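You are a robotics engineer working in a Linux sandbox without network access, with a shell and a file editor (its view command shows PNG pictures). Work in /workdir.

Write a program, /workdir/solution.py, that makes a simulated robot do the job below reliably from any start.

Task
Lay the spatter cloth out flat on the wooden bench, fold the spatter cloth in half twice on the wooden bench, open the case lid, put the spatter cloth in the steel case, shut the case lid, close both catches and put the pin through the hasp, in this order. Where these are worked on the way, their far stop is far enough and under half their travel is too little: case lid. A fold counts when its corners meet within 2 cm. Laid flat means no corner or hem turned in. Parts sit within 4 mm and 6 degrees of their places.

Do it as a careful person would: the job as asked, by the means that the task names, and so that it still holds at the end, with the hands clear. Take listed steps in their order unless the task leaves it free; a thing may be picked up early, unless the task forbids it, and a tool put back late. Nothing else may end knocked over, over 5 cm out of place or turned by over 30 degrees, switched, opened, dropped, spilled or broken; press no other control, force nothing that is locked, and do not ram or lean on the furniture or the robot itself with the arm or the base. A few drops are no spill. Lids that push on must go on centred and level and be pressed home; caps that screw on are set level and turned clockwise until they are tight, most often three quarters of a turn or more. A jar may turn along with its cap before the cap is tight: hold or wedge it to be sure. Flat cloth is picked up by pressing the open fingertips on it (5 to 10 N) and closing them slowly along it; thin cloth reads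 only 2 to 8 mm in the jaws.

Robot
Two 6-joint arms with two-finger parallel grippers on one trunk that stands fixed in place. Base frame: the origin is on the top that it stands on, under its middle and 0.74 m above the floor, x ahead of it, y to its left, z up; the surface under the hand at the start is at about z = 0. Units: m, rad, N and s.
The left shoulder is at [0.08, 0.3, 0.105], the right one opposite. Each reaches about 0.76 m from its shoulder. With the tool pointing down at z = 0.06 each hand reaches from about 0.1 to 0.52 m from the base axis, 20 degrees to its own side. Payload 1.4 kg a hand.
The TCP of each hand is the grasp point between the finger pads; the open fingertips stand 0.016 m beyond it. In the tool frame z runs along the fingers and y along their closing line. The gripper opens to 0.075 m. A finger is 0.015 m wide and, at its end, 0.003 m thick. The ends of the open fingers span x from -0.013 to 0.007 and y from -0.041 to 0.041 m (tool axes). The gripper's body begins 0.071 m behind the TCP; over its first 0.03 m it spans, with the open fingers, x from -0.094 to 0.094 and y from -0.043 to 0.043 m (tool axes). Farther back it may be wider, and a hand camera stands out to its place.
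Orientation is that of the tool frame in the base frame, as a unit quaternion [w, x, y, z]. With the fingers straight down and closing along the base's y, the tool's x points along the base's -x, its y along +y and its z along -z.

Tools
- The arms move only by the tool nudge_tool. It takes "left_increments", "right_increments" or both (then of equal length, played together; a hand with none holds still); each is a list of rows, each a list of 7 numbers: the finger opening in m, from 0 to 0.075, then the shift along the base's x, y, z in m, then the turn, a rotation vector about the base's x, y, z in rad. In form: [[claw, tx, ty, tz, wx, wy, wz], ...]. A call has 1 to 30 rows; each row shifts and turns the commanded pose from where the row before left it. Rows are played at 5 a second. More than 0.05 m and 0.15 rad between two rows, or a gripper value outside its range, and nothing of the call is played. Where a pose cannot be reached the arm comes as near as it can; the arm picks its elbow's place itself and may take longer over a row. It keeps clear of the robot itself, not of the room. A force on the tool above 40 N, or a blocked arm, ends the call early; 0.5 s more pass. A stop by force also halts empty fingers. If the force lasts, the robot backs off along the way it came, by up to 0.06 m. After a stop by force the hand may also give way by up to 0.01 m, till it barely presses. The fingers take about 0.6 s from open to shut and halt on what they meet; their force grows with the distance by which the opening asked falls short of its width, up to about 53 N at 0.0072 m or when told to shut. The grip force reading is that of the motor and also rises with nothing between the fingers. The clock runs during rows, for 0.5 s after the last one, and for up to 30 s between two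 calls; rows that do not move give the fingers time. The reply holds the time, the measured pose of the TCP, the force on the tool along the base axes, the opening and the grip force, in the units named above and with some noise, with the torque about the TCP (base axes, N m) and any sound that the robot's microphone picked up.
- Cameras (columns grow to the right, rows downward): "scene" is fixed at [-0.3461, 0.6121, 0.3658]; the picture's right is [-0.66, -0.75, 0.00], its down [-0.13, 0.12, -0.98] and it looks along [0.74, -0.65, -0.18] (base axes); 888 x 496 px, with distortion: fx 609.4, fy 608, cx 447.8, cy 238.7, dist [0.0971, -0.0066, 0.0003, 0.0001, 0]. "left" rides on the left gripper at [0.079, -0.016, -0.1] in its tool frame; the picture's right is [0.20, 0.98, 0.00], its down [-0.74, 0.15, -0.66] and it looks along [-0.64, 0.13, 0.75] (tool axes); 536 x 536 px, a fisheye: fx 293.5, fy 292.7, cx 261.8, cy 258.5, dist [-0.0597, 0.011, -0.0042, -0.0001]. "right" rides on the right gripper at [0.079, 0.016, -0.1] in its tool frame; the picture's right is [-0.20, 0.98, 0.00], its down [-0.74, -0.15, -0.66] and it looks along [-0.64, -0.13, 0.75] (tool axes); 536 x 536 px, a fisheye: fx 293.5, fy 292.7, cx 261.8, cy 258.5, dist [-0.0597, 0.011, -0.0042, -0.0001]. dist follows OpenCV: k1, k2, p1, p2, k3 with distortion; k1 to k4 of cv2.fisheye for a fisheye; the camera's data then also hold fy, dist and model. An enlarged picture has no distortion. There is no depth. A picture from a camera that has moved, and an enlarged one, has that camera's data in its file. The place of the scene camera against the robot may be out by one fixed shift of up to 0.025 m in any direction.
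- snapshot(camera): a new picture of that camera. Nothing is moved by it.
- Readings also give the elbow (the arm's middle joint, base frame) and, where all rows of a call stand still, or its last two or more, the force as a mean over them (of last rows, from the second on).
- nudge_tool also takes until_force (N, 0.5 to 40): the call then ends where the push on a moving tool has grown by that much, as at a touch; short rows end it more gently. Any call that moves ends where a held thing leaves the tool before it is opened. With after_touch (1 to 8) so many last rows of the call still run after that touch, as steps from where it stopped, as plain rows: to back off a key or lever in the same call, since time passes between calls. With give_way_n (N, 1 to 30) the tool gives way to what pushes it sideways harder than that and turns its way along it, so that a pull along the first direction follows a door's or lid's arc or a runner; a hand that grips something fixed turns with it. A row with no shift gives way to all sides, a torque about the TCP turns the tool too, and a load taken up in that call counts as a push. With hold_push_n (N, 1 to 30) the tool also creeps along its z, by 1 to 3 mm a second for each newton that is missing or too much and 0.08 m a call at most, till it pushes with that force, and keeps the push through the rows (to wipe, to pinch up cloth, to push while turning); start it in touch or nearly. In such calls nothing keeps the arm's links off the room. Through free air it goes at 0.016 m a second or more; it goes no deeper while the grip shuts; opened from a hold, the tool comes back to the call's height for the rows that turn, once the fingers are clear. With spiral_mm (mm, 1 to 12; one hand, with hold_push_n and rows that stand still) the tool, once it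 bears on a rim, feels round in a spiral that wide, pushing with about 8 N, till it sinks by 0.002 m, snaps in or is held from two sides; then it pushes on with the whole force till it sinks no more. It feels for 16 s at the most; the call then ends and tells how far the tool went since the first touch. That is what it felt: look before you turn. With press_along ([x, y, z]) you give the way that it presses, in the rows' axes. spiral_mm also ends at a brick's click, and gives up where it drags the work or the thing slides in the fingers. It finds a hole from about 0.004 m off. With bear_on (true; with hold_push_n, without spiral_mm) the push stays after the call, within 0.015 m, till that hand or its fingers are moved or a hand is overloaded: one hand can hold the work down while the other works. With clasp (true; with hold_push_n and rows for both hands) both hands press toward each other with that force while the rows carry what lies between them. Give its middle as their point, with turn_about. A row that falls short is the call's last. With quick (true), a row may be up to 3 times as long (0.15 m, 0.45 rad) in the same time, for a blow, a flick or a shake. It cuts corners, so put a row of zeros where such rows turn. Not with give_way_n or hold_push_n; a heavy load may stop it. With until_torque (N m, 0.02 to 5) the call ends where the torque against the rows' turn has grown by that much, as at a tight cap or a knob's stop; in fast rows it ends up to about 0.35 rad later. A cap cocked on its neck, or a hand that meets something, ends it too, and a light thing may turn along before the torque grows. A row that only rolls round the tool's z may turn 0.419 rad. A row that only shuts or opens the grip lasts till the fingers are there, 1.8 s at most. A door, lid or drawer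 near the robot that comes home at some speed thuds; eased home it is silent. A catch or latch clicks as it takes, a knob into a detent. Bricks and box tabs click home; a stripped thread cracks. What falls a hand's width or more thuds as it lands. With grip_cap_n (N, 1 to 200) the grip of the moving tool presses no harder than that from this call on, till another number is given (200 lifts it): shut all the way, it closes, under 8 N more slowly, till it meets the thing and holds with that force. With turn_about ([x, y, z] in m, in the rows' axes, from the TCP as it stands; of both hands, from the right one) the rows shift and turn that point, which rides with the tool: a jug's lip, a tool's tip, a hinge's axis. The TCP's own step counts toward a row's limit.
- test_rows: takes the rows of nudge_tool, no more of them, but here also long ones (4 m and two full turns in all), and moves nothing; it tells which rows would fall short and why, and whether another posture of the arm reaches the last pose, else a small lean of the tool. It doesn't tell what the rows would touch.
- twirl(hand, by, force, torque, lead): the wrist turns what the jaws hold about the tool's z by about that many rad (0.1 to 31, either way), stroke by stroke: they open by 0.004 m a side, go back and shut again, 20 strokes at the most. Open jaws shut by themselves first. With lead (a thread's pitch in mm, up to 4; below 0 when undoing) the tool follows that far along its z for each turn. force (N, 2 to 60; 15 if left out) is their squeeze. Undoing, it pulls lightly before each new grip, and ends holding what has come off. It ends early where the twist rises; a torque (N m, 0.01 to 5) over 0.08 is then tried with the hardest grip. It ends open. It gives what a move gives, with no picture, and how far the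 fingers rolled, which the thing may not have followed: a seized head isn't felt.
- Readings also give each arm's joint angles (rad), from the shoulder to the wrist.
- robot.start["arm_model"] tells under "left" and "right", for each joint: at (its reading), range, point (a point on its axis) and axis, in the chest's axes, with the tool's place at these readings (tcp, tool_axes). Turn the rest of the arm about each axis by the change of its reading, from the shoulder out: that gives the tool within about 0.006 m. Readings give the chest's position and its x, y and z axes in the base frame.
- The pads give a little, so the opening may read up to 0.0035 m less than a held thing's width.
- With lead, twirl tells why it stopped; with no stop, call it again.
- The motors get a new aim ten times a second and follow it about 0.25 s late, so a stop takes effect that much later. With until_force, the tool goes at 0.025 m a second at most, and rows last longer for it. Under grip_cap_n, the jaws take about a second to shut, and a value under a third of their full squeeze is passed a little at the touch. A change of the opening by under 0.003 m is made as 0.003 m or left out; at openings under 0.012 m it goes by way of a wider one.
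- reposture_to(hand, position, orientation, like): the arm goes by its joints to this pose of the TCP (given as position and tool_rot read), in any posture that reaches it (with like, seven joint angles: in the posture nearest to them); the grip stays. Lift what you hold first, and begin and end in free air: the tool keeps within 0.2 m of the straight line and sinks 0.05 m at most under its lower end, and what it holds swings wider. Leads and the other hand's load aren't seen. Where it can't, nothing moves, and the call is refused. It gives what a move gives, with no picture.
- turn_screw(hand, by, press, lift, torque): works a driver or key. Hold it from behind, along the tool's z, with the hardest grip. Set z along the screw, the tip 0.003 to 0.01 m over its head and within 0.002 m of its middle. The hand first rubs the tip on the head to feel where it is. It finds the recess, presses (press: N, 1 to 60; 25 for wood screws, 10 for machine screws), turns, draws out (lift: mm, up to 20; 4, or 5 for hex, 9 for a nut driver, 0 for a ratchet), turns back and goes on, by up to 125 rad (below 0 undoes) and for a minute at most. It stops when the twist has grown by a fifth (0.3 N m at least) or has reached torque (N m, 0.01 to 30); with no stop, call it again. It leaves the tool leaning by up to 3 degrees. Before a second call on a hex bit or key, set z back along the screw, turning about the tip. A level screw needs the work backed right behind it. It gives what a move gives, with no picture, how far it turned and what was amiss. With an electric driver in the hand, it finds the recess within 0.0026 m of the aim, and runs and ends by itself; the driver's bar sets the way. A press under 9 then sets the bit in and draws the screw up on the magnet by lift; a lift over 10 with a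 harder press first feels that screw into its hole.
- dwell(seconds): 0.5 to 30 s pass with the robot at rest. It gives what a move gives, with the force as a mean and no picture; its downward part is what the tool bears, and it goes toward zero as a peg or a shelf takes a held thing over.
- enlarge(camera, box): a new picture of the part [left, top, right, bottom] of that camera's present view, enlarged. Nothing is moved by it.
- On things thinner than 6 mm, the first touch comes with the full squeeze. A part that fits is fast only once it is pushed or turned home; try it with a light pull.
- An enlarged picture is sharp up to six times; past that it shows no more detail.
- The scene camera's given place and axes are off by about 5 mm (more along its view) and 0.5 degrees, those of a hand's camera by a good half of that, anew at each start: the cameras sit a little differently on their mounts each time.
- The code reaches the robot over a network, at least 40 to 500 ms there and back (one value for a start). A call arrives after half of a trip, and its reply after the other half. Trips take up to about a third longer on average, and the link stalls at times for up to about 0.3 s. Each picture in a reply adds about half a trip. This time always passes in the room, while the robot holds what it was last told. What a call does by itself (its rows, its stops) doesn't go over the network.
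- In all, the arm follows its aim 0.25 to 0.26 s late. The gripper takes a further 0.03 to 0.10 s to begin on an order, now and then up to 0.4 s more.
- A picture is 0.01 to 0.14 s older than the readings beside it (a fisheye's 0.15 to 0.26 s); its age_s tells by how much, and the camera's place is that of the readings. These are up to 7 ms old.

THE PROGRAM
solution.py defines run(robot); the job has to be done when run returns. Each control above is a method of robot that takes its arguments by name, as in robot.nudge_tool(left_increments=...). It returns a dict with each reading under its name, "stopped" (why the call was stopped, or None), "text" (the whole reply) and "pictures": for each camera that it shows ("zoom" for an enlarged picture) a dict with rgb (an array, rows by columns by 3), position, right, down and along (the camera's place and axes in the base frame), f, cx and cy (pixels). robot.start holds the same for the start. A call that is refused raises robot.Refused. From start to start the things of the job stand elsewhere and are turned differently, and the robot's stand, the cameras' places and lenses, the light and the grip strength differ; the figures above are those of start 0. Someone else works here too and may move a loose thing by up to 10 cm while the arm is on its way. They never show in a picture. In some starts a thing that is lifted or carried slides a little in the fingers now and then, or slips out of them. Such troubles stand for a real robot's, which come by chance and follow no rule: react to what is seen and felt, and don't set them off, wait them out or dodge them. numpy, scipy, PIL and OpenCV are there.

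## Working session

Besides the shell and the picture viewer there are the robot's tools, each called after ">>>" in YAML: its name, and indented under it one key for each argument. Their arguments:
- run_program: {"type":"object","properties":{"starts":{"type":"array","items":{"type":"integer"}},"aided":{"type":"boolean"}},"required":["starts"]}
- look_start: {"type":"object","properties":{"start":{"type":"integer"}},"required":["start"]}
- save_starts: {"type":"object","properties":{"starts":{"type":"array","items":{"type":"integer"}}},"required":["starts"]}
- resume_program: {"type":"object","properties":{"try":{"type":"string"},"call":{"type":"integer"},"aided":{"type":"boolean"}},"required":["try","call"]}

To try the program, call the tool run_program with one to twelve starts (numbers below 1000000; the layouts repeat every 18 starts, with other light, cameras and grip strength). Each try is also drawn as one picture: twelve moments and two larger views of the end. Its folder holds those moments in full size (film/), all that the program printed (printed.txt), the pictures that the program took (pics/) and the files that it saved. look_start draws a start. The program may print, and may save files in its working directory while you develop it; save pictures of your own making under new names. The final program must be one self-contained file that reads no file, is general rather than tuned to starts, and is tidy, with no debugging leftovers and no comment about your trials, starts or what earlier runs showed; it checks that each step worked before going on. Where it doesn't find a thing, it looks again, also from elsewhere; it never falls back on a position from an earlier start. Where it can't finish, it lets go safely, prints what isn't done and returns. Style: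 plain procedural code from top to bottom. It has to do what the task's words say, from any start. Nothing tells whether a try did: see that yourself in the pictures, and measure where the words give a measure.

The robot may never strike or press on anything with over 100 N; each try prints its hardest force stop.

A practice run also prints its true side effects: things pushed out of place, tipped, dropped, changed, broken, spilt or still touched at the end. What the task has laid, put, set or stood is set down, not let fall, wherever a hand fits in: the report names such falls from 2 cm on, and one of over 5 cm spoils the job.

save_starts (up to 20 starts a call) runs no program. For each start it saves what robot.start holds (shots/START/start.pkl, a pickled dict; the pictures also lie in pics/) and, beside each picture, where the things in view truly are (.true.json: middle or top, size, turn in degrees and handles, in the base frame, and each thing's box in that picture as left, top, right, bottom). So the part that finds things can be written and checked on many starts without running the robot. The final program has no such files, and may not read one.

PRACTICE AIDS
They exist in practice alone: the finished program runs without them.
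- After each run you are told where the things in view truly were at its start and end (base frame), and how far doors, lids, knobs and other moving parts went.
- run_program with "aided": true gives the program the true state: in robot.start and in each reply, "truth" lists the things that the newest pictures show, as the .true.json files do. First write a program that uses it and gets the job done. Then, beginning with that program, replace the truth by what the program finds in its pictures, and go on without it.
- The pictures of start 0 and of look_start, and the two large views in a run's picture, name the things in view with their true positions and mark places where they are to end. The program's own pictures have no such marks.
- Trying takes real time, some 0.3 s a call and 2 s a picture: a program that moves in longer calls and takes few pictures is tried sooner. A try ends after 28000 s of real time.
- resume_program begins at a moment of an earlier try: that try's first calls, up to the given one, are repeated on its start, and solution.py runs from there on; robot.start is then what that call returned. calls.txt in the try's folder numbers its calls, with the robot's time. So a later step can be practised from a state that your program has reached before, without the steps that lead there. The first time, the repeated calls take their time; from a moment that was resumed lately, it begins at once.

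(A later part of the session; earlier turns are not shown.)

```bash
cd /workdir; cat src/x19.py; cat src/x18.py; cat src/z_main.py; cat src/dev.py
```

```text
LIMIT = 2000
def quick_close(hands, opening):
    play({h: [[o, 0, 0, 0.0002 * (-1) ** k, 0, 0, 0] for k, o in enumerate([*np.arange(0, opening - 0.003, 0.004)[::-1], 0, 0, 0])] for h in hands})
def st(tag):
    look('right'); state(tag)
def main(robot):
    dev_resume(robot)
    mask = survey(lane_middle())[1]; state('strip')
    corners = outer_corners(mask)
    crease, way = corners[:2].mean(0), unit(corners[1] - corners[0]); across = np.cross(UP, way)
    rim = rim_of(mask) - crease; mid = (rim[abs(rim @ way) < 0.03] @ across); near, far = mid.min(), mid.max()
    M = crease + (near + 0.006) * across; centre = crease + (near + far) / 2 * across
    note('strip', near, far, (true_corners().mean(0) - crease) @ way)
    R, cost = stance('right', M, heading(way), .068); note('stance', cost, R[:, 0], R[:, 2])
    hover('right', M, R, .068)
    pinch({'right': M}); st('gathered')
    go('right', M + 0.008 * UP)
    PHI = 0
    for share, opening, z in ((.33, .045, .006), (.62, .045, .006), (.9, .045, .0055), (.55, .045, .007)):
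        fingers(['right'], [.012, .03]); shift(['right'], .035 * UP)
        p = crease + (near + share * (far - near)) * across
        R = stance('right', p + .006 * UP, heading(way), .05)[0]
        go('right', p + 0.04 * UP, R, grip=opening); go('right', p + (z + .004) * UP); settle({'right': p + z * UP})
        if PHI:
            play({'right': [[o, 0, 0, .0008, 0, 0, 0] for o in (.036, .028, .02, .013, .013)]}); st('guided')
            go('right', p + .012 * UP - .004 * way, spin(PHI * np.cross(way, UP)) @ R); settle({'right': p + .011 * UP - .004 * way}, .002); opening = .012; st('tilted')
        quick_close(['right'], opening); S.held['right'] = tip_pose('right')[1]; st('closed'); note('width', width('right'), tip_pose('right')[0][2])
    S.held['right'] = spin(-PHI * np.cross(way, UP)) @ S.held['right']
    draw({'right': p}, way, [(0, TENT)], 0.003, step=0.012); st('tent'); scene()
    length, right = 0.135, np.cross(away(), UP)
    turn_held(["right"], heading(right) - heading(way))
    carry({"right": [tip_pose("right")[0] * [1, 1, 0] + (length + 0.025) * UP]}, 0.012); st('hang')
    drape({"right": at_bench(out_from_robot(0.35), -0.2)}, right, length, [(0.125, length - 0.03), (0.165, length - 0.035), (0.205, length - 0.06), (0.235, 0.045), (0.245, 0.016)], 0.6)
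    mask = survey(lane_middle())[1]; state('fold2'); note('box', bundle(mask)[1])
    print('\n'.join(l.split('[[')[0]+l[l.find('pairs'):][:60] for l in TXT if 'STATE' in l or 'width' in l or 'box' in l))


LIMIT = 800
def tent_miss(hands, way):
    for h in hands: look(h); LOG[-1]['tag'] = f'tent{len(hands)}'; LOG[-1]['tips'] = {k: tip_pose(k)[0] for k in hands}; LOG[-1]['way'] = way
    c = true_corners(); tips = [tip_pose(h)[0] for h in hands]; mid = np.mean(tips, 0)
    n = way if len(hands) == 1 else into_cloth(dict(zip(hands, tips))); t = np.cross(UP, n)
    u = np.c_[(c - mid) @ n, (c - mid) @ t, c[:, 2]]; k = np.argsort(u[:, 0]); a, b = u[k[:2]], u[k[2:]]
    if len(hands) == 2:
        a, b = a[np.argsort(a[:, 1])], b[np.argsort(b[:, 1])]; d = b * [1, 1, 0] + a * [1, -1, 0]; miss = size(d).max()
    else:
        d = b.mean(0) * [1, 1, 0] + a.mean(0) * [1, -1, 0]; miss = abs(d[0]) / 2 + .03 * (width('right') > .005)
    D.tents[len(hands)] += 1
    note('TENT', len(hands), miss, 1000 * d, 1000 * u, [width(h) for h in hands])
    if len(hands) == 1:
        try: look_over('left', square(mid * [1, 1, 0] + .03 * away(), .2), distance=.3); park('left')
        except Failed: pass
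    return miss * .7 if D.tents[len(hands)] < 3 else 0
def is_folded(mask, length):
    sides = bundle(mask)[1]; note("folded?", sides, mask.sum() * CELL ** 2 / sides.prod())
    return abs(sides[0] - length) < .04 and sides[1] < .2
_flat = lay_flat
def lay_flat():
    if getattr(D, 'strip', 0): raise RuntimeError('no unfold')
    return _flat()
_first = fold_first
def fold_first(mask):
    D.strip = _first(mask); return D.strip
def lies_in_case():
    look_over("right", square(at_case(0, 0, 0.004), 0.2), (), 0.3); look("right"); state('stowed'); return True
def main(robot):
    global LIMIT
    dev_start(robot); LIMIT = 520; D.tents = {1: 0, 2: 0}
    n = {108: 0, 112: 1, 115: 2, 116: 3, 118: 4, 0: 5, 4: 6, 7: 7, 10: 8, 8: 9, 12: 10}.get(D.start, 11)
    P.update(out=(1.0, 1.0, 0.0)[n % 3], zip=n % 2, upright=n // 2 % 2); note('KIND', P)
    fold_twice(); LIMIT = 800
    open_lid(); stow()


# ---------------------------------------------------------------- the job

def get_ready():
    find_case()
    S.near = {hand: near_edge(hand) for hand in SIDE}
    clear_lane()


def run(robot):
    begin(robot)
    steps = [(get_ready, "find the things"), (fold_twice, "lay the cloth flat and fold it twice"),
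             (open_lid, "open the lid"), (stow, "put the cloth in the case"), (shut_lid, "shut the lid"),
             (close_catches, "close the catches"), (pin_the_hasp, "put the pin through the hasp")]
    try:
        while steps:
            steps[0][0]()
            steps.pop(0)
        for hand in SIDE:
            park(hand)
        print("Done.")
    except (Failed, robot.Refused) as why:
        print(f"Stopped: {why}. Not done: {', '.join(name for _, name in steps) or 'nothing'}.")
        put_down()


import pickle, time, traceback, collections
LOG = []; TXT = []; D = SimpleNamespace(calls=0, t0=time.time(), truth={}, start=None, case0=None)
def fmt(x):
    if isinstance(x, (np.ndarray, list, tuple)):
        try: return str(np.round(np.array(x, float), 4).tolist()).replace(' ', '')
        except Exception: return str(x)
    return f'{x:.4g}' if isinstance(x, (float, np.floating)) else str(x)
def note(*a):
    TXT.append(f'[{D.calls} t={S.reply["clock"]:.0f} w={time.time()-D.t0:.0f}] ' + ' '.join(map(fmt, a)))
def keep_view(view):
    v = dict(view); v['png'] = cv2.imencode('.jpg', v.pop('rgb'), [cv2.IMWRITE_JPEG_QUALITY, 97, cv2.IMWRITE_JPEG_SAMPLING_FACTOR, cv2.IMWRITE_JPEG_SAMPLING_FACTOR_444])[1]; v['call'] = D.calls; v['truth'] = dict(D.truth); v['case'] = S.case
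    v['where'] = [f.name for f in traceback.extract_stack()[-7:-2] if f.name[0] != '<']; v['errors'] = S.errors[view['hand']] if view.get('hand') in SIDE else None
    LOG.append(v)
    t = D.truth['spatter cloth']
    note('  view', len(LOG) - 1, view.get('hand'), '/'.join(v['where'][-3:]), in_bench(true_corners()).round(3), t['lies_open'], t['top_z'])
BLANK = dict(now=-1, centre=[0, 0, 0], yaw=0, own_corners=np.zeros((4, 3)), lies_open=-1, top_z=-1)
def take_truth(r):
    for t in (r.get('truth') or [])[::-1]:
        if t['name'] == 'steel case':
            k = [k for k in t if k.startswith('top') and np.size(t[k]) == 3]
            if not k: continue
            t = dict(t, centre=t[k[0]])
        D.truth[t['name']] = {**BLANK, **t}
    if D.case0 is None and D.truth['steel case'] is not BLANK: D.case0 = np.array(D.truth['steel case']['centre']) * [1, 1, 0]
class Proxy:
    def __init__(self, robot):
        self.r = robot; self.start = robot.start; self.Refused = robot.Refused
        D.truth = {k: BLANK for k in ('spatter cloth', 'steel case', 'case lid', 'locking pin')}; take_truth(robot.start)
    def __getattr__(self, name):
        def call(**kw):
            if S.reply['clock'] > LIMIT and not getattr(D, 'over', 0): D.over = 1; raise RuntimeError('time')
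            r = getattr(self.r, name)(**kw); D.calls += 1; take_truth(r)
            if 'left_position' in r:
                S.reply = r
                where = '/'.join(f.name for f in traceback.extract_stack()[-6:-1] if f.name not in ('play', 'follow', 'run', 'main', '<module>'))
                extra = [l for l in r['text'].split('\n') if l and not l.startswith(('left', 'right', 'chest', 'clock'))]
                for h in SIDE:
                    if h + '_increments' in kw or kw.get('hand') == h or name == 'dwell':
                        note('   ', where, h[0], len(kw.get(h + '_increments', [])), 'tip', in_bench(tip_pose(h)[0]), 'F', r[h + '_force'], 'M', r[h + '_moment'], 'w', r[h + '_grip_width'], r[h + '_grip_force'], r['stopped'] or '', *extra)
            return r
        return call
def dump():
    pickle.dump(dict(views=LOG, state={k: v for k, v in vars(S).items() if k not in ('robot', 'reply', 'random')}, start=D.start, case0=D.case0), open('log.pkl', 'wb'))
    open('log.txt', 'w').write('\n'.join(TXT) + '\n')
def scene(tag=''):
    v = dict(S.robot.snapshot(camera='scene')['pictures']['scene']); keep_view(v)
main, LIMIT = run, 1250
def run(robot):
    robot = Proxy(robot)
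    try: main(robot)
    except Exception:
        TXT.append(traceback.format_exc()); print(traceback.format_exc()[-200:])
    finally: dump()
def in_truth(p):
    return at_bench(*(np.array(p, float) - (0 if D.case0 is None else D.case0)).T)
def true_corners():
    return in_truth(D.truth['spatter cloth']['own_corners'])
def state(tag):
    T=D.truth['spatter cloth']; c=in_bench(true_corners())
    note('STATE',tag,T['lies_open'],T['top_z'],c.round(3),'pairs mm',[round(1000*size(c[i]-c[j])) for i,j in ((0,1),(3,2),(0,3),(1,2),(0,2),(1,3))]); LOG[-1]['tag']=str(tag)
def truth_of(p):
    d=size((true_corners()-p)[:,:2]); return f'c{d.argmin()}:{1000*d.min():.0f}'
def dev_resume(robot, keep_case=False):
    import zlib, base64
    begin(robot)
    robot.start=dict(robot.start,pictures={h:robot.snapshot(camera=h)['pictures'][h] for h in SIDE})
    saved=pickle.loads(zlib.decompress(base64.b64decode(SAVED)))
    D.start=min(saved,key=lambda s:min(size(np.array(saved[s]['q'])-joints(h)).min() for h in SIDE))
    vars(S).update(saved[D.start]['state']); D.case0=saved[D.start]['case0']; S.lid_open=False
    if not keep_case: S.case=S.bench
    S.grip={h:(width(h) if width(h)>.01 else 0) for h in SIDE}; note('resumed',D.start,time.time()%10000)
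def dev_start(robot):
    import zlib, base64
    begin(robot); saved=pickle.loads(zlib.decompress(base64.b64decode(SAVED)))
    far=lambda s:size(np.array(saved[s]['scene'])-robot.start['pictures']['scene']['position'])
    D.start=min(saved,key=far)
    if far(D.start)>1e-4: D.start=-1; find_case()
    else:
        st=saved[D.start]['state']; S.errors=st['errors']; S.case=S.bench=st['bench']; D.case0=saved[D.start]['case0']
        for hand in SIDE: shift([hand], [-0.08, 0, 0.02]); park(hand)
    note('start',D.start); S.near={hand:near_edge(hand) for hand in SIDE}; clear_lane()
def true_box():
    c=true_corners()*[1,1,0]; return c[np.argsort((heading(c-c.mean(0))-S.bench[2]-np.pi/2)%(2*np.pi))]
```

```bash
cd /workdir; cat src/a_geom.py src/c_move.py
```

```text
"""Lay the spatter cloth flat, fold it twice, shut it in the steel case, close the catches and pin the hasp."""
import itertools
from types import SimpleNamespace

import cv2
import numpy as np
from scipy.ndimage import label, map_coordinates
from scipy.optimize import least_squares
from scipy.spatial.transform import Rotation

# ---------------------------------------------------------------- the arms

SIDE = {"left": 1.0, "right": -1.0}
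OTHER = {"left": "right", "right": "left"}
JOINT_LOW = np.array([-2.5, -1.536, 0.4, -1.536, -1.536, -2.059])
JOINT_HIGH = np.array([2.5, 2.059, 3.054, 1.536, 1.536, 2.059])
DOWN = np.diag([-1.0, 1.0, -1.0])
UP = np.array([0.0, 0.0, 1.0])
TIP = np.array([0.003, 0.0, 0.016])  # between the fingertips, in tool axes
OPEN = 0.075

S = SimpleNamespace()  # what the program knows of the robot and the bench


class Failed(Exception):
    """A step could not be done."""


def unit(v):
    v = np.asarray(v, float)
    return v / (np.linalg.norm(v, axis=-1, keepdims=True) + 1e-12)


def size(v):
    return np.linalg.norm(v, axis=-1)


def turn(axis, angle):
    """Rotation matrices about the x, y or z axis (0, 1, 2)."""
    angle = np.asarray(angle, float)
    i, j = (axis + 1) % 3, (axis + 2) % 3
    R = np.zeros(angle.shape + (3, 3))
    R[..., axis, axis] = 1
    R[..., i, i] = R[..., j, j] = np.cos(angle)
    R[..., j, i] = np.sin(angle)
    R[..., i, j] = -np.sin(angle)
    return R


def spin(vector):
    return Rotation.from_rotvec(vector).as_matrix()


def arm_base(hand):
    return np.array([0.06, 0.3 * SIDE[hand], 0.105])


def links(hand, q):
    """Origin and axes of the upper arm, the forearm, the wrist and the tool at joint angles q."""
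    q = np.moveaxis(np.asarray(q, float), -1, 0)
    post = turn(2, q[0])
    upper = post @ turn(1, q[1])
    fore = upper @ turn(1, q[2])
    wrist = fore @ turn(1, q[3])
    tool = wrist @ turn(0, q[4]) @ turn(2, q[5])
    shoulder = arm_base(hand) + post @ [0.02, 0, 0]
    elbow = shoulder + upper @ [0, 0, 0.264]
    swivel = elbow + fore @ [-0.06, 0, 0.245] + wrist @ [0, 0, 0.074]
    return (shoulder, upper), (elbow, fore), (swivel, wrist), (swivel + tool @ [0.044, 0, 0.1663], tool)


def forward(hand, q):
    return links(hand, q)[3]


def inverse(hand, p, R):
    """Joint angles for TCP poses; NaN where the arm is too short."""
    w = p - R @ [0.044, 0, 0.1663] - arm_base(hand)
    post = np.arctan2(w[..., 1], w[..., 0])
    M = turn(2, -post) @ R
    pitch = (np.arctan2(M[..., 0, 2], M[..., 2, 2]) + 1) % (2 * np.pi) - 1
    out = size(w[..., :2]) - 0.02 - 0.074 * np.sin(pitch)
    up = w[..., 2] - 0.074 * np.cos(pitch)
    a, b = 0.264, np.hypot(0.06, 0.245)
    cosine = (out ** 2 + up ** 2 - a ** 2 - b ** 2) / (2 * a * b)
    bend = np.arccos(np.where(abs(cosine) > 1, np.nan, cosine))
    lift = np.arctan2(out, up) - np.arctan2(b * np.sin(bend), a + b * np.cos(bend))
    elbow = bend + np.arctan2(0.06, 0.245)
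    swing = -np.arcsin(np.clip(M[..., 1, 2], -1, 1))
    return np.stack([post, lift, elbow, pitch - lift - elbow, swing, np.arctan2(M[..., 1, 0], M[..., 1, 1])], -1)


def joint_room(q):
    """How far the tightest joint is from its limit, or the wrist from over the base; negative out of reach."""
    pitch = np.cumsum(q[..., 1:4], -1)
    out = 0.02 + np.sin(pitch) @ [0.264, 0.245, 0.074] - 0.06 * np.cos(pitch[..., 1])
    return np.nan_to_num(np.minimum(np.minimum(q - JOINT_LOW, JOINT_HIGH - q).min(-1), 4 * (out - 0.05)), nan=-1.0)


def read_joints(reply, hand):
    j, s = reply[hand + "_joint angles"], -SIDE[hand]
    return np.array([s * j[0], j[1], j[3], j[4], s * (j[5] - np.pi / 2), s * j[6]])


def true_tool(hand, q, errors):
    """The true TCP pose at readings q. errors: joint offsets, base shift, camera shift and turn, base tilt."""
    p, R = forward(hand, q + errors[:6])
    tilt = spin([*errors[15:], 0])
    return (p - arm_base(hand)) @ tilt.T + arm_base(hand) + errors[6:9], tilt @ R


def readings_for(hand, p, R):
    """The joint readings at which the TCP truly has this pose."""
    errors = S.errors[hand]
    tilt = spin([*errors[15:], 0])
    return inverse(hand, (p - arm_base(hand) - errors[6:9]) @ tilt + arm_base(hand), tilt.T @ R) - errors[:6]


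def true_camera(hand, q, errors):
    p, R = true_tool(hand, q, errors)
    s = SIDE[hand]
    along, right = unit([-0.643, 0.133 * s, 0.754]), unit([0.203 * s, 0.979, 0])
    down = unit(np.cross(along, right))
    mount = np.column_stack([np.cross(down, along), down, along])
    return p + R @ ([0.079, -0.0163 * s, -0.1002] + errors[9:12]), R @ spin(errors[12:15]) @ mount


# ---------------------------------------------------------------- the cameras

def to_pixels(view, X):
    """Pixels of points given in the camera's own axes."""
    r = np.hypot(X[..., 0], X[..., 1]) + 1e-12
    if view.get("model") == "fisheye":
        t = np.minimum(np.arctan2(r, X[..., 2]), 1.5)
        scale = t * np.polyval([*view["dist"][3::-1], 1], t * t) / r
    else:
        scale = 1 / np.maximum(X[..., 2], 1e-6)
    return X[..., :2] * scale[..., None] * [view["f"], view.get("fy", view["f"])] + [view["cx"], view["cy"]]


def to_rays(view, pixels):
    """Directions of pixels in the camera's own axes."""
    xy = (np.asarray(pixels, float) - [view["cx"], view["cy"]]) / [view["f"], view.get("fy", view["f"])]
    t = r = size(xy)[..., None]
    if view.get("model") == "fisheye":
        for _ in range(8):
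            t = np.minimum(r / np.polyval([*view["dist"][3::-1], 1], t * t), 1.5)
    else:
        t = np.arctan(r)
    return np.concatenate([unit(xy) * np.sin(t), np.cos(t)], -1)


def project(view, points):
    return to_pixels(view, (np.asarray(points, float) - view["eye"]) @ view["axes"])


def rays(view, pixels):
    return to_rays(view, pixels) @ view["axes"].T


def on_plane(view, pixels, z):
    d = rays(view, pixels)
    return view["eye"] + d * ((z - view["eye"][2]) / np.minimum(d[..., 2:], -1e-6))


def sample(view, image, points):
    """The values of an image of this view at a grid of points in the room."""
    uv = project(view, points).astype(np.float32)
    return cv2.remap(image.astype(np.float32), uv[..., 0], uv[..., 1], cv2.INTER_LINEAR)


# ---------------------------------------------------------------- keeping clear

# The case's frame has x along the hinge and y from the catches to the hinge. The bench's frame is the case's as it
# is first found. In it, these bound the free bench:
LEAFLET_X, TRAY_X, TRAY_Y, FIXTURE_Y = 0.12, -0.025, -0.507, 0.2
PILE = 0.09  # what lies loose on the bench is no higher


def from_frame(frame, x, y, z):
    return np.stack(np.broadcast_arrays(x, y, z), -1) @ turn(2, frame[2]).T + [frame[0], frame[1], 0]


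def to_frame(frame, points):
    return (np.asarray(points, float) - [frame[0], frame[1], 0]) @ turn(2, frame[2])


def at_case(x, y, z=0.0):
    return from_frame(S.case, x, y, z)


def at_bench(x, y, z=0.0):
    return from_frame(S.bench, x, y, z)


def in_bench(points):
    return to_frame(S.bench, points)


def body(hand, q, grip, errors=None):
    """Centres and radii of spheres that cover the arm. The fingers come first and the upper arm last."""
    errors = S.errors[hand] if errors is None else errors
    half = grip / 2
    finger = ((0.002, 0.002, 0.012, 0.004), (-0.002, 0.003, 0, 0.008), (-0.008, 0.004, -0.015, 0.012),
              (-0.012, 0.007, -0.035, 0.016), (-0.006, 0.012, -0.058, 0.015), (-0.04, 0.008, -0.052, 0.02),
              (-0.08, 0.012, -0.06, 0.014))
    gripper = [[x, side * (half + y), z, r] for x, y, z, r in finger for side in (1, -1)]
    gripper += [[x, y, -0.083, 0.017] for x in (-0.078, -0.044, -0.012) for y in (-0.03, 0.03)]
    gripper += [[-0.07, 0, -0.105, 0.03], [-0.044, 0, -0.115, 0.034], [-0.044, 0, -0.15, 0.034],
                [0.03, -0.008 * SIDE[hand], -0.11, 0.01], [0.085, -0.016 * SIDE[hand], -0.104, 0.02]]
    parts = ([[0, 0, z, 0.038] for z in (0, 0.07, 0.14, 0.2)],
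             [[0, 0, 0, 0.05]] + [[-0.06, 0, z, 0.035] for z in (0.05, 0.11, 0.17)],
             [[-0.07, 0, 0, 0.044], [-0.03, 0, -0.04, 0.035], [0, 0, -0.074, 0.045]], gripper)
    centres = [origin[..., None, :] + np.array(part)[:, :3] @ np.swapaxes(R, -1, -2)
               for (origin, R), part in zip(links(hand, q + errors[:6]), parts)]
    radii = np.concatenate([np.array(part)[:, 3] for part in parts[::-1]])
    return np.concatenate(centres[::-1], -2) + errors[6:9], radii


def box_distance(points, low, high):
    gap = np.maximum(np.array(low) - points, points - np.array(high))
    return size(np.maximum(gap, 0)) + np.minimum(gap.max(-1), 0)


def own_clearance(hand, q, grip, other):
    """How far the arm keeps from the robot itself, beyond the room that the robot insists on."""
    centres, radii = body(hand, q, grip, np.zeros(9))
    own = size(centres[..., :-4, None, :] - centres[..., None, -4:-1, :]).min(-1) - radii[-1] - 0.012
    own[..., -4:] = 1
    centres, radii = centres[..., :-4, :], radii[:-4]
    gaps = [own, size(centres[..., :2]) - np.where(centres[..., 2] < 0.12, 0.062, 0.04)]
    gaps += [box_distance(centres, [0.025, y - 0.1, -1], [0.095, y + 0.1, 0.07]) - 0.017 for y in (-0.3, 0.3)]
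    if other is not False:
        other = joints(OTHER[hand]) if other is True else other
        theirs, their_radii = body(OTHER[hand], other, S.grip[OTHER[hand]], np.zeros(9))
        squares = (centres ** 2).sum(-1)[..., None] + (theirs ** 2).sum(-1)[..., None, :]
        apart = np.sqrt(abs(squares - 2 * centres @ np.swapaxes(theirs, -1, -2)))
        gaps.append((apart - their_radii).min(-1) - 0.015)
    return (np.min(gaps, 0) - radii).min(-1)


def case_boxes():
    """The ring, the catches, and the shut case with its handle or the walls and lid of the open one."""
    boxes = [([-0.14, -0.087], [-0.106, -0.063, 0.056]), ([-0.088, -0.14], [0.088, -0.106, 0.06])]
    boxes += [([x - 0.018, -0.168], [x + 0.018, -0.106, 0.042]) for x in (-0.07, 0.07)]
    if not S.lid_open:
        return boxes + [([-0.112, -0.115], [0.112, 0.12, 0.056]), ([-0.052, -0.072], [0.052, -0.058, 0.088])]
    boxes += [([x - 0.003, -0.115], [x + 0.003, 0.115, 0.05]) for x in (-0.109, 0.109)]
    boxes += [([-0.112, y], [0.112, 0.19, z]) for y, z in ((0.106, 0.09), (0.115, 0.16), (0.13, 0.29))]
    return boxes + [([-0.112, -0.115], [0.112, -0.106, 0.05])]


def clearance(hand, q, grip=OPEN, floor=0.0, case=True, other=True):
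    """The arm's least distance from the room. The bench counts as `floor` high, and not for the fingers at 0."""
    centres, radii = body(hand, q, grip)
    local, radii = in_bench(centres[..., :-4, :]), radii[:-4]
    bench = local[..., 2] - floor
    if floor == 0:
        bench[..., :8] = 1
    boxes = [([-1, -2], [TRAY_X, TRAY_Y, 0.012]), ([-1, -2], [TRAY_X, TRAY_Y - 0.02, 0.045]), ([-1, FIXTURE_Y], [1, 2, 0.075])]
    gaps = [bench, 0.866 * (LEAFLET_X - local[..., 0]) + 0.5 * local[..., 2]]
    gaps += [box_distance(local, [*low, -1], high) for low, high in boxes]
    if case:
        local = to_frame(S.case, centres[..., :-4, :])
        gaps += [box_distance(local, [*low, -1], high) for low, high in case_boxes()]
    return np.nan_to_num(np.minimum((np.min(gaps, 0) - radii).min(-1), own_clearance(hand, q, grip, other)), nan=-1.0)


# ---------------------------------------------------------------- moving

def joints(hand):
    return read_joints(S.reply, hand)


def tip_pose(hand):
    p, R = true_tool(hand, joints(hand), S.errors[hand])
    return p + R @ TIP, R


def joints_at(hand, tip, R):
    return readings_for(hand, tip - R @ TIP, R)


def width(hand):
    return S.reply[hand + "_grip_width"]


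def angle_between(A, B):
    return np.arccos(np.clip(((A * B).sum((-1, -2)) - 1) / 2, -1, 1))


def hand_axes(yaw, lean=0.0):
    """Fingers down and closing across the heading `yaw`, their tips leaning forward along it."""
    return turn(2, yaw) @ turn(1, -np.asarray(lean)) @ DOWN


def play(rows, **options):
    """Send rows to the hands. Returns why they were stopped, if they were."""
    for first in range(0, max(map(len, rows.values())), 30):
        part = {hand: np.array(r[first:first + 30], float) for hand, r in rows.items()}
        S.reply = S.robot.nudge_tool(**{hand + "_increments": r.tolist() for hand, r in part.items()}, **options)
        S.grip.update({hand: r[-1, 0] for hand, r in part.items()})
        if S.reply["stopped"]:
            return S.reply["stopped"]
    return None


def follow(paths, step=0.035, grip=None, **options):
    """Run the hands together along finely spaced paths of joint readings, at most `step` a row."""
    poses = {hand: forward(hand, path) for hand, path in paths.items()}
    if any(np.isnan(p).any() for p, _ in poses.values()):
        raise Failed("a place is out of reach")
    effort = np.max([np.maximum(size(np.diff(p, axis=0)) / step, angle_between(R[1:], R[:-1]) / 0.135)
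                     for p, R in poses.values()], 0)
    effort = np.r_[0, np.cumsum(effort + 1e-6)]
    marks = np.linspace(0, effort[-1], int(effort[-1]) + 2)
    rows = {}
    for hand, path in paths.items():
        p, R = forward(hand, np.stack([np.interp(marks, effort, joint) for joint in np.transpose(path)], -1))
        turns = Rotation.from_matrix(R[1:] @ R[:-1].transpose(0, 2, 1)).as_rotvec()
        rows[hand] = np.c_[np.full(len(turns), S.grip[hand] if grip is None else grip), np.diff(p, axis=0), turns]
    return play(rows, **options)


def through(waypoints, pieces=12):
    """A finely spaced path through joint waypoints."""
    return np.concatenate([np.linspace(a, b, pieces, axis=-2) for a, b in zip(waypoints, waypoints[1:])], -2)


def line(hand, tip, R=None):
    """The joint path on which the fingertips go straight to a place."""
    start, R0 = tip_pose(hand)
    share = np.linspace(0, 1, 25)[:, None]
    turning = np.zeros(3) if R is None else Rotation.from_matrix(R @ R0.T).as_rotvec()
    return joints_at(hand, start + share * (tip - start), spin(share * turning) @ R0)


def go(hand, tip, R=None, **options):
    return follow({hand: line(hand, tip, R)}, **options)


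def shift(hands, by, step=0.03, **options):
    """Move the hands by a vector without turning them."""
    count = int(size(np.array(by, float)) / step) + 1
    return play({hand: [[S.grip[hand], *np.divide(by, count), 0, 0, 0]] * count for hand in hands}, **options)


def settle(aims, within=0.0012):
    """Take out what the soft joints leave between the fingertips and their aims."""
    for gain in (1, 0.8, 0.6, 0.5):
        misses = {hand: aim - tip_pose(hand)[0] for hand, aim in aims.items()}
        rows = {hand: [[S.grip[hand], *miss * min(gain, 0.03 / size(miss)), 0, 0, 0]]
                for hand, miss in misses.items() if size(miss) > within}
        if not rows or play(rows):
            return


def fingers(hands, openings, **options):
    return play({hand: [[opening, 0, 0, 0, 0, 0, 0] for opening in openings] for hand in hands}, **options)


def travel(hand, goal, grip=None, floor=PILE):
    """Take the arm through free air to the joint readings `goal`, round what is in the way."""
    start = joints(hand)
    spread = np.linspace(0, 0.7, 240)[:, None] * [1, 1, 1, 1, 0.5, 0.3]
    vias = np.clip((start + goal) / 2 + spread * S.random.normal(size=spread.shape), JOINT_LOW + 0.06, JOINT_HIGH - 0.06)
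    paths = through([start + 0 * vias, vias, goal + 0 * vias], 9)
    tight = np.maximum(0.03 - clearance(hand, paths, floor=floor), 0) + 0.3 * np.maximum(0.05 - joint_room(paths), 0)
    via = vias[np.argmin(size(vias - start) + size(vias - goal) + 1000 * (tight ** 2).sum(1) + 10 * tight.sum(1))]
    if follow({hand: through([start, via, goal], 20)}, step=0.045, grip=grip):
        raise Failed(f"the {hand} arm met something on its way")
    return size(forward(hand, joints(hand))[0] - forward(hand, goal)[0]) < 0.03


def park(hand):
    """Fold the arm back over its own base, turned aside as far as it must be to keep off the open lid."""
    q = np.array([[post * SIDE[hand], -0.5, 1.95, 1.2, 0, 0] for post in (0.1, 0.4, 0.7, 1.0, 1.3)])
    travel(hand, q[np.argmax(np.minimum(clearance(hand, q, other=False), 0.03))], grip=OPEN)


# ---------------------------------------------------------------- looking

def arms_in_sight(hand, q):
    """The spheres that can hide something from this hand's camera: its own arm above the wrist, and the other arm."""
    (own, own_radii), (theirs, their_radii) = body(hand, q, OPEN), body(OTHER[hand], joints(OTHER[hand]), OPEN)
    fixed = np.r_[theirs, [arm_base(h) - 0.05 * UP for h in SIDE]]
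    fixed = np.broadcast_to(fixed, own.shape[:-2] + fixed.shape)
    return np.concatenate([own[..., -8:, :], fixed], -2), np.r_[own_radii[-8:], their_radii, 0.05, 0.05] + 0.008


def look(hand, box=None):
    """A picture from a hand's camera, with the camera's true place."""
    if box is None:
        view = S.robot.snapshot(camera=hand)["pictures"][hand]
    else:
        view = S.robot.enlarge(camera=hand, box=[int(b) for b in box])["pictures"]["zoom"]
    view = dict(view, hand=hand, q=joints(hand), grip=width(hand), arms=arms_in_sight(hand, joints(hand)))
    view["eye"], view["axes"] = true_camera(hand, view["q"], S.errors[hand])
    keep_view(view)  # dev
    return view


def viewpoints(hand, target, near, far, count=6000, slants=(0, 1)):
    """Reachable joint readings from which the camera sees the target above the fingers."""
    slant, bearing, roll, distance = S.random.uniform([slants[0], 0, 0, near], [slants[1], 7, 7, far], (count, 4)).T
    camera = turn(2, bearing) @ turn(1, np.pi - slant) @ turn(2, roll)
    eye = target - camera[..., 2] * distance[:, None]
    eye0, axes0 = true_camera(hand, joints(hand), S.errors[hand])
    p0, R0 = true_tool(hand, joints(hand), S.errors[hand])
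    R = camera @ turn(0, -0.48) @ axes0.T @ R0
    q = readings_for(hand, eye + R @ (R0.T @ (p0 - eye0)), R)
    good = joint_room(q) > 0.1
    good[good] = clearance(hand, q[good], floor=PILE) > 0.025
    return q[good]


def behind_arms(eye, directions, centres, radii):
    centres = centres - eye[..., None, :]
    grazing = np.sqrt(np.maximum((centres ** 2).sum(-1) - radii ** 2, 0))
    return (directions @ np.swapaxes(centres, -1, -2) > grazing[..., None, :]).any(-1)


def shows(hand, q, spots):
    """Which spots the camera has in clear sight at joint readings q, and the way from it to each."""
    eye, axes = true_camera(hand, q, S.errors[hand])
    lens = S.robot.start["pictures"][hand]
    ways = spots - eye[..., None, :]
    u, v = np.moveaxis(to_pixels(lens, ways @ axes) - [lens["cx"], lens["cy"]], -1, 0)
    clear = (np.hypot(u, v) < 245) & (v < 0.6 * np.maximum(0, abs(u) - 100) - 55)
    return clear & ~behind_arms(eye, unit(ways), *arms_in_sight(hand, q)), ways


def look_over(hand, spots, views=(), distance=0.35, from_side=False):
    """Take the picture that adds most to what the views so far show of these spots."""
    spots = np.reshape(spots, (-1, 3))
    q = viewpoints(hand, spots.mean(0), 0.6 * distance, 1.5 * distance, 8000, (1.2, 1.7) if from_side else (0, 1))
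    if len(q) == 0:
        raise Failed("there is no view of a place")
    clear, ways = shows(hand, q, spots)
    worth = clear * abs(from_side - unit(ways)[..., 2] ** 2) * np.minimum(distance / size(ways), 1)
    for view in views:
        seen, old_ways = shows(view["hand"], view["q"], spots)
        worth *= np.where(seen, 0.4 * np.minimum(size(unit(ways) - unit(old_ways)) / 0.45, 1), 1)
    travel(hand, q[np.argmax(worth.sum(1) / (1 + 0.04 * size(q - joints(hand))))], grip=OPEN)
    return look(hand)


def square(middle, side, count=5):
    """A level grid of spots about a point."""
    steps = np.linspace(-side / 2, side / 2, count)
    return middle + np.array([[x, y, 0] for x in steps for y in steps])


def rough_case(view):
    """The place (x, y, yaw) of the shut case, if this view shows most of it."""
    mask = case_mask(view)
    if mask is None:
        return None
    points = on_plane(view, outline(mask), CASE_TOP)[:, :2]
    middle, sides, angle = cv2.minAreaRect(points.astype(np.float32) * 1000)
    if min(sides) < 150 or max(sides) > 330:
        return None
    yaws = np.radians(angle) + np.arange(4) * np.pi / 2
    lid = np.stack(np.meshgrid(np.linspace(-0.05, 0.05, 20), np.linspace(-0.09, -0.04, 20), [0.075]), -1)[:, :, 0]
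    dark = view["rgb"][..., 1] < 0.6 * np.median(view["rgb"][mask][:, 1])
    handle = [sample(view, dark, lid @ turn(2, yaw).T + np.r_[middle, 0] / 1000).mean() + np.cos(yaw) for yaw in yaws]
    return np.r_[np.array(middle) / 1000, (yaws[np.argmax(handle)] + np.pi) % (2 * np.pi) - np.pi]


def find_case():
    """Find the case, and from views all round it what the readings of each arm are out by."""
    rest = {hand: joints(hand) for hand in SIDE}
    for hand in SIDE:
        shift([hand], [-0.08, 0, 0.02])
        park(hand)
    for hand, y in (("left", 0.1), ("right", -0.1), ("left", 0.3), ("right", -0.3)):
        case = rough_case(look_over(hand, square([0.35, y, 0], 0.3)))
        if case is not None:
            break
        park(hand)
    else:
        raise Failed("the case was not found")
    S.case, S.bench, views = case, case, []
    for _ in range(2):
        for hand in ("left", "right"):
            park(OTHER[hand])
            q = viewpoints(hand, at_case(0, 0, CASE_TOP), 0.2, 0.45, 12000)
            chosen = [q[0]]
            while len(chosen) < 10:
                chosen.append(q[np.argmax(size((q[:, None] - chosen) * [2, 1.5, 1.5, 1.5, 1, 0.7]).min(1))])
            while chosen:
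                travel(hand, chosen.pop(np.argmin(size(chosen - joints(hand)))))
                views.append(look(hand))
        S.case, S.errors, left_over = fit_errors(views, S.case, rest)
        note("case", S.case, "left over", np.percentile(left_over, [50, 80, 100]) * 293, len(left_over))  # dev
        if np.percentile(left_over, 80) < 0.008:
            S.bench = S.case
            return
    raise Failed("the views of the case do not agree")


def locate_case(hand):
    """Look where the case now stands. True if its outline is that of the shut case."""
    park(OTHER[hand])
    views, rim = [], at_case(*np.meshgrid(*[np.linspace(-CASE_HALF, CASE_HALF, 3)] * 2), CASE_TOP / 2)
    for count in range(1, 5):
        views.append(look_over(hand, rim, views, 0.3))
        lines = [(view["eye"], case_outline(view) @ view["axes"].T) for view in views]
        if count == 1 or sum(len(line) for _, line in lines) < 120:
            continue
        case = S.case
        for scale in (0.04, 0.01, 0.003):
            fit = least_squares(outline_misses, case, x_scale=[0.02, 0.02, 0.05], loss="cauchy", f_scale=scale, args=(lines,))
            case = fit.x
        note("locate", case - S.case, np.percentile(abs(fit.fun), [50, 70, 90]), len(fit.fun), D.truth["steel case"]["centre"], D.truth["steel case"]["yaw"])  # dev
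        if np.percentile(abs(fit.fun), 70) < 0.008:
            S.case = case
            return True
    return False


def begin(robot):
    S.robot, S.reply = robot, robot.start
    S.grip = {hand: OPEN for hand in SIDE}
    S.errors = {hand: 0 * ERROR_SPREAD for hand in SIDE}
    S.random = np.random.default_rng(0)
    S.case = S.bench = np.array([0.36, 0.1, 0.0])
    S.lid_open, S.held, S.pin = False, {}, None
```

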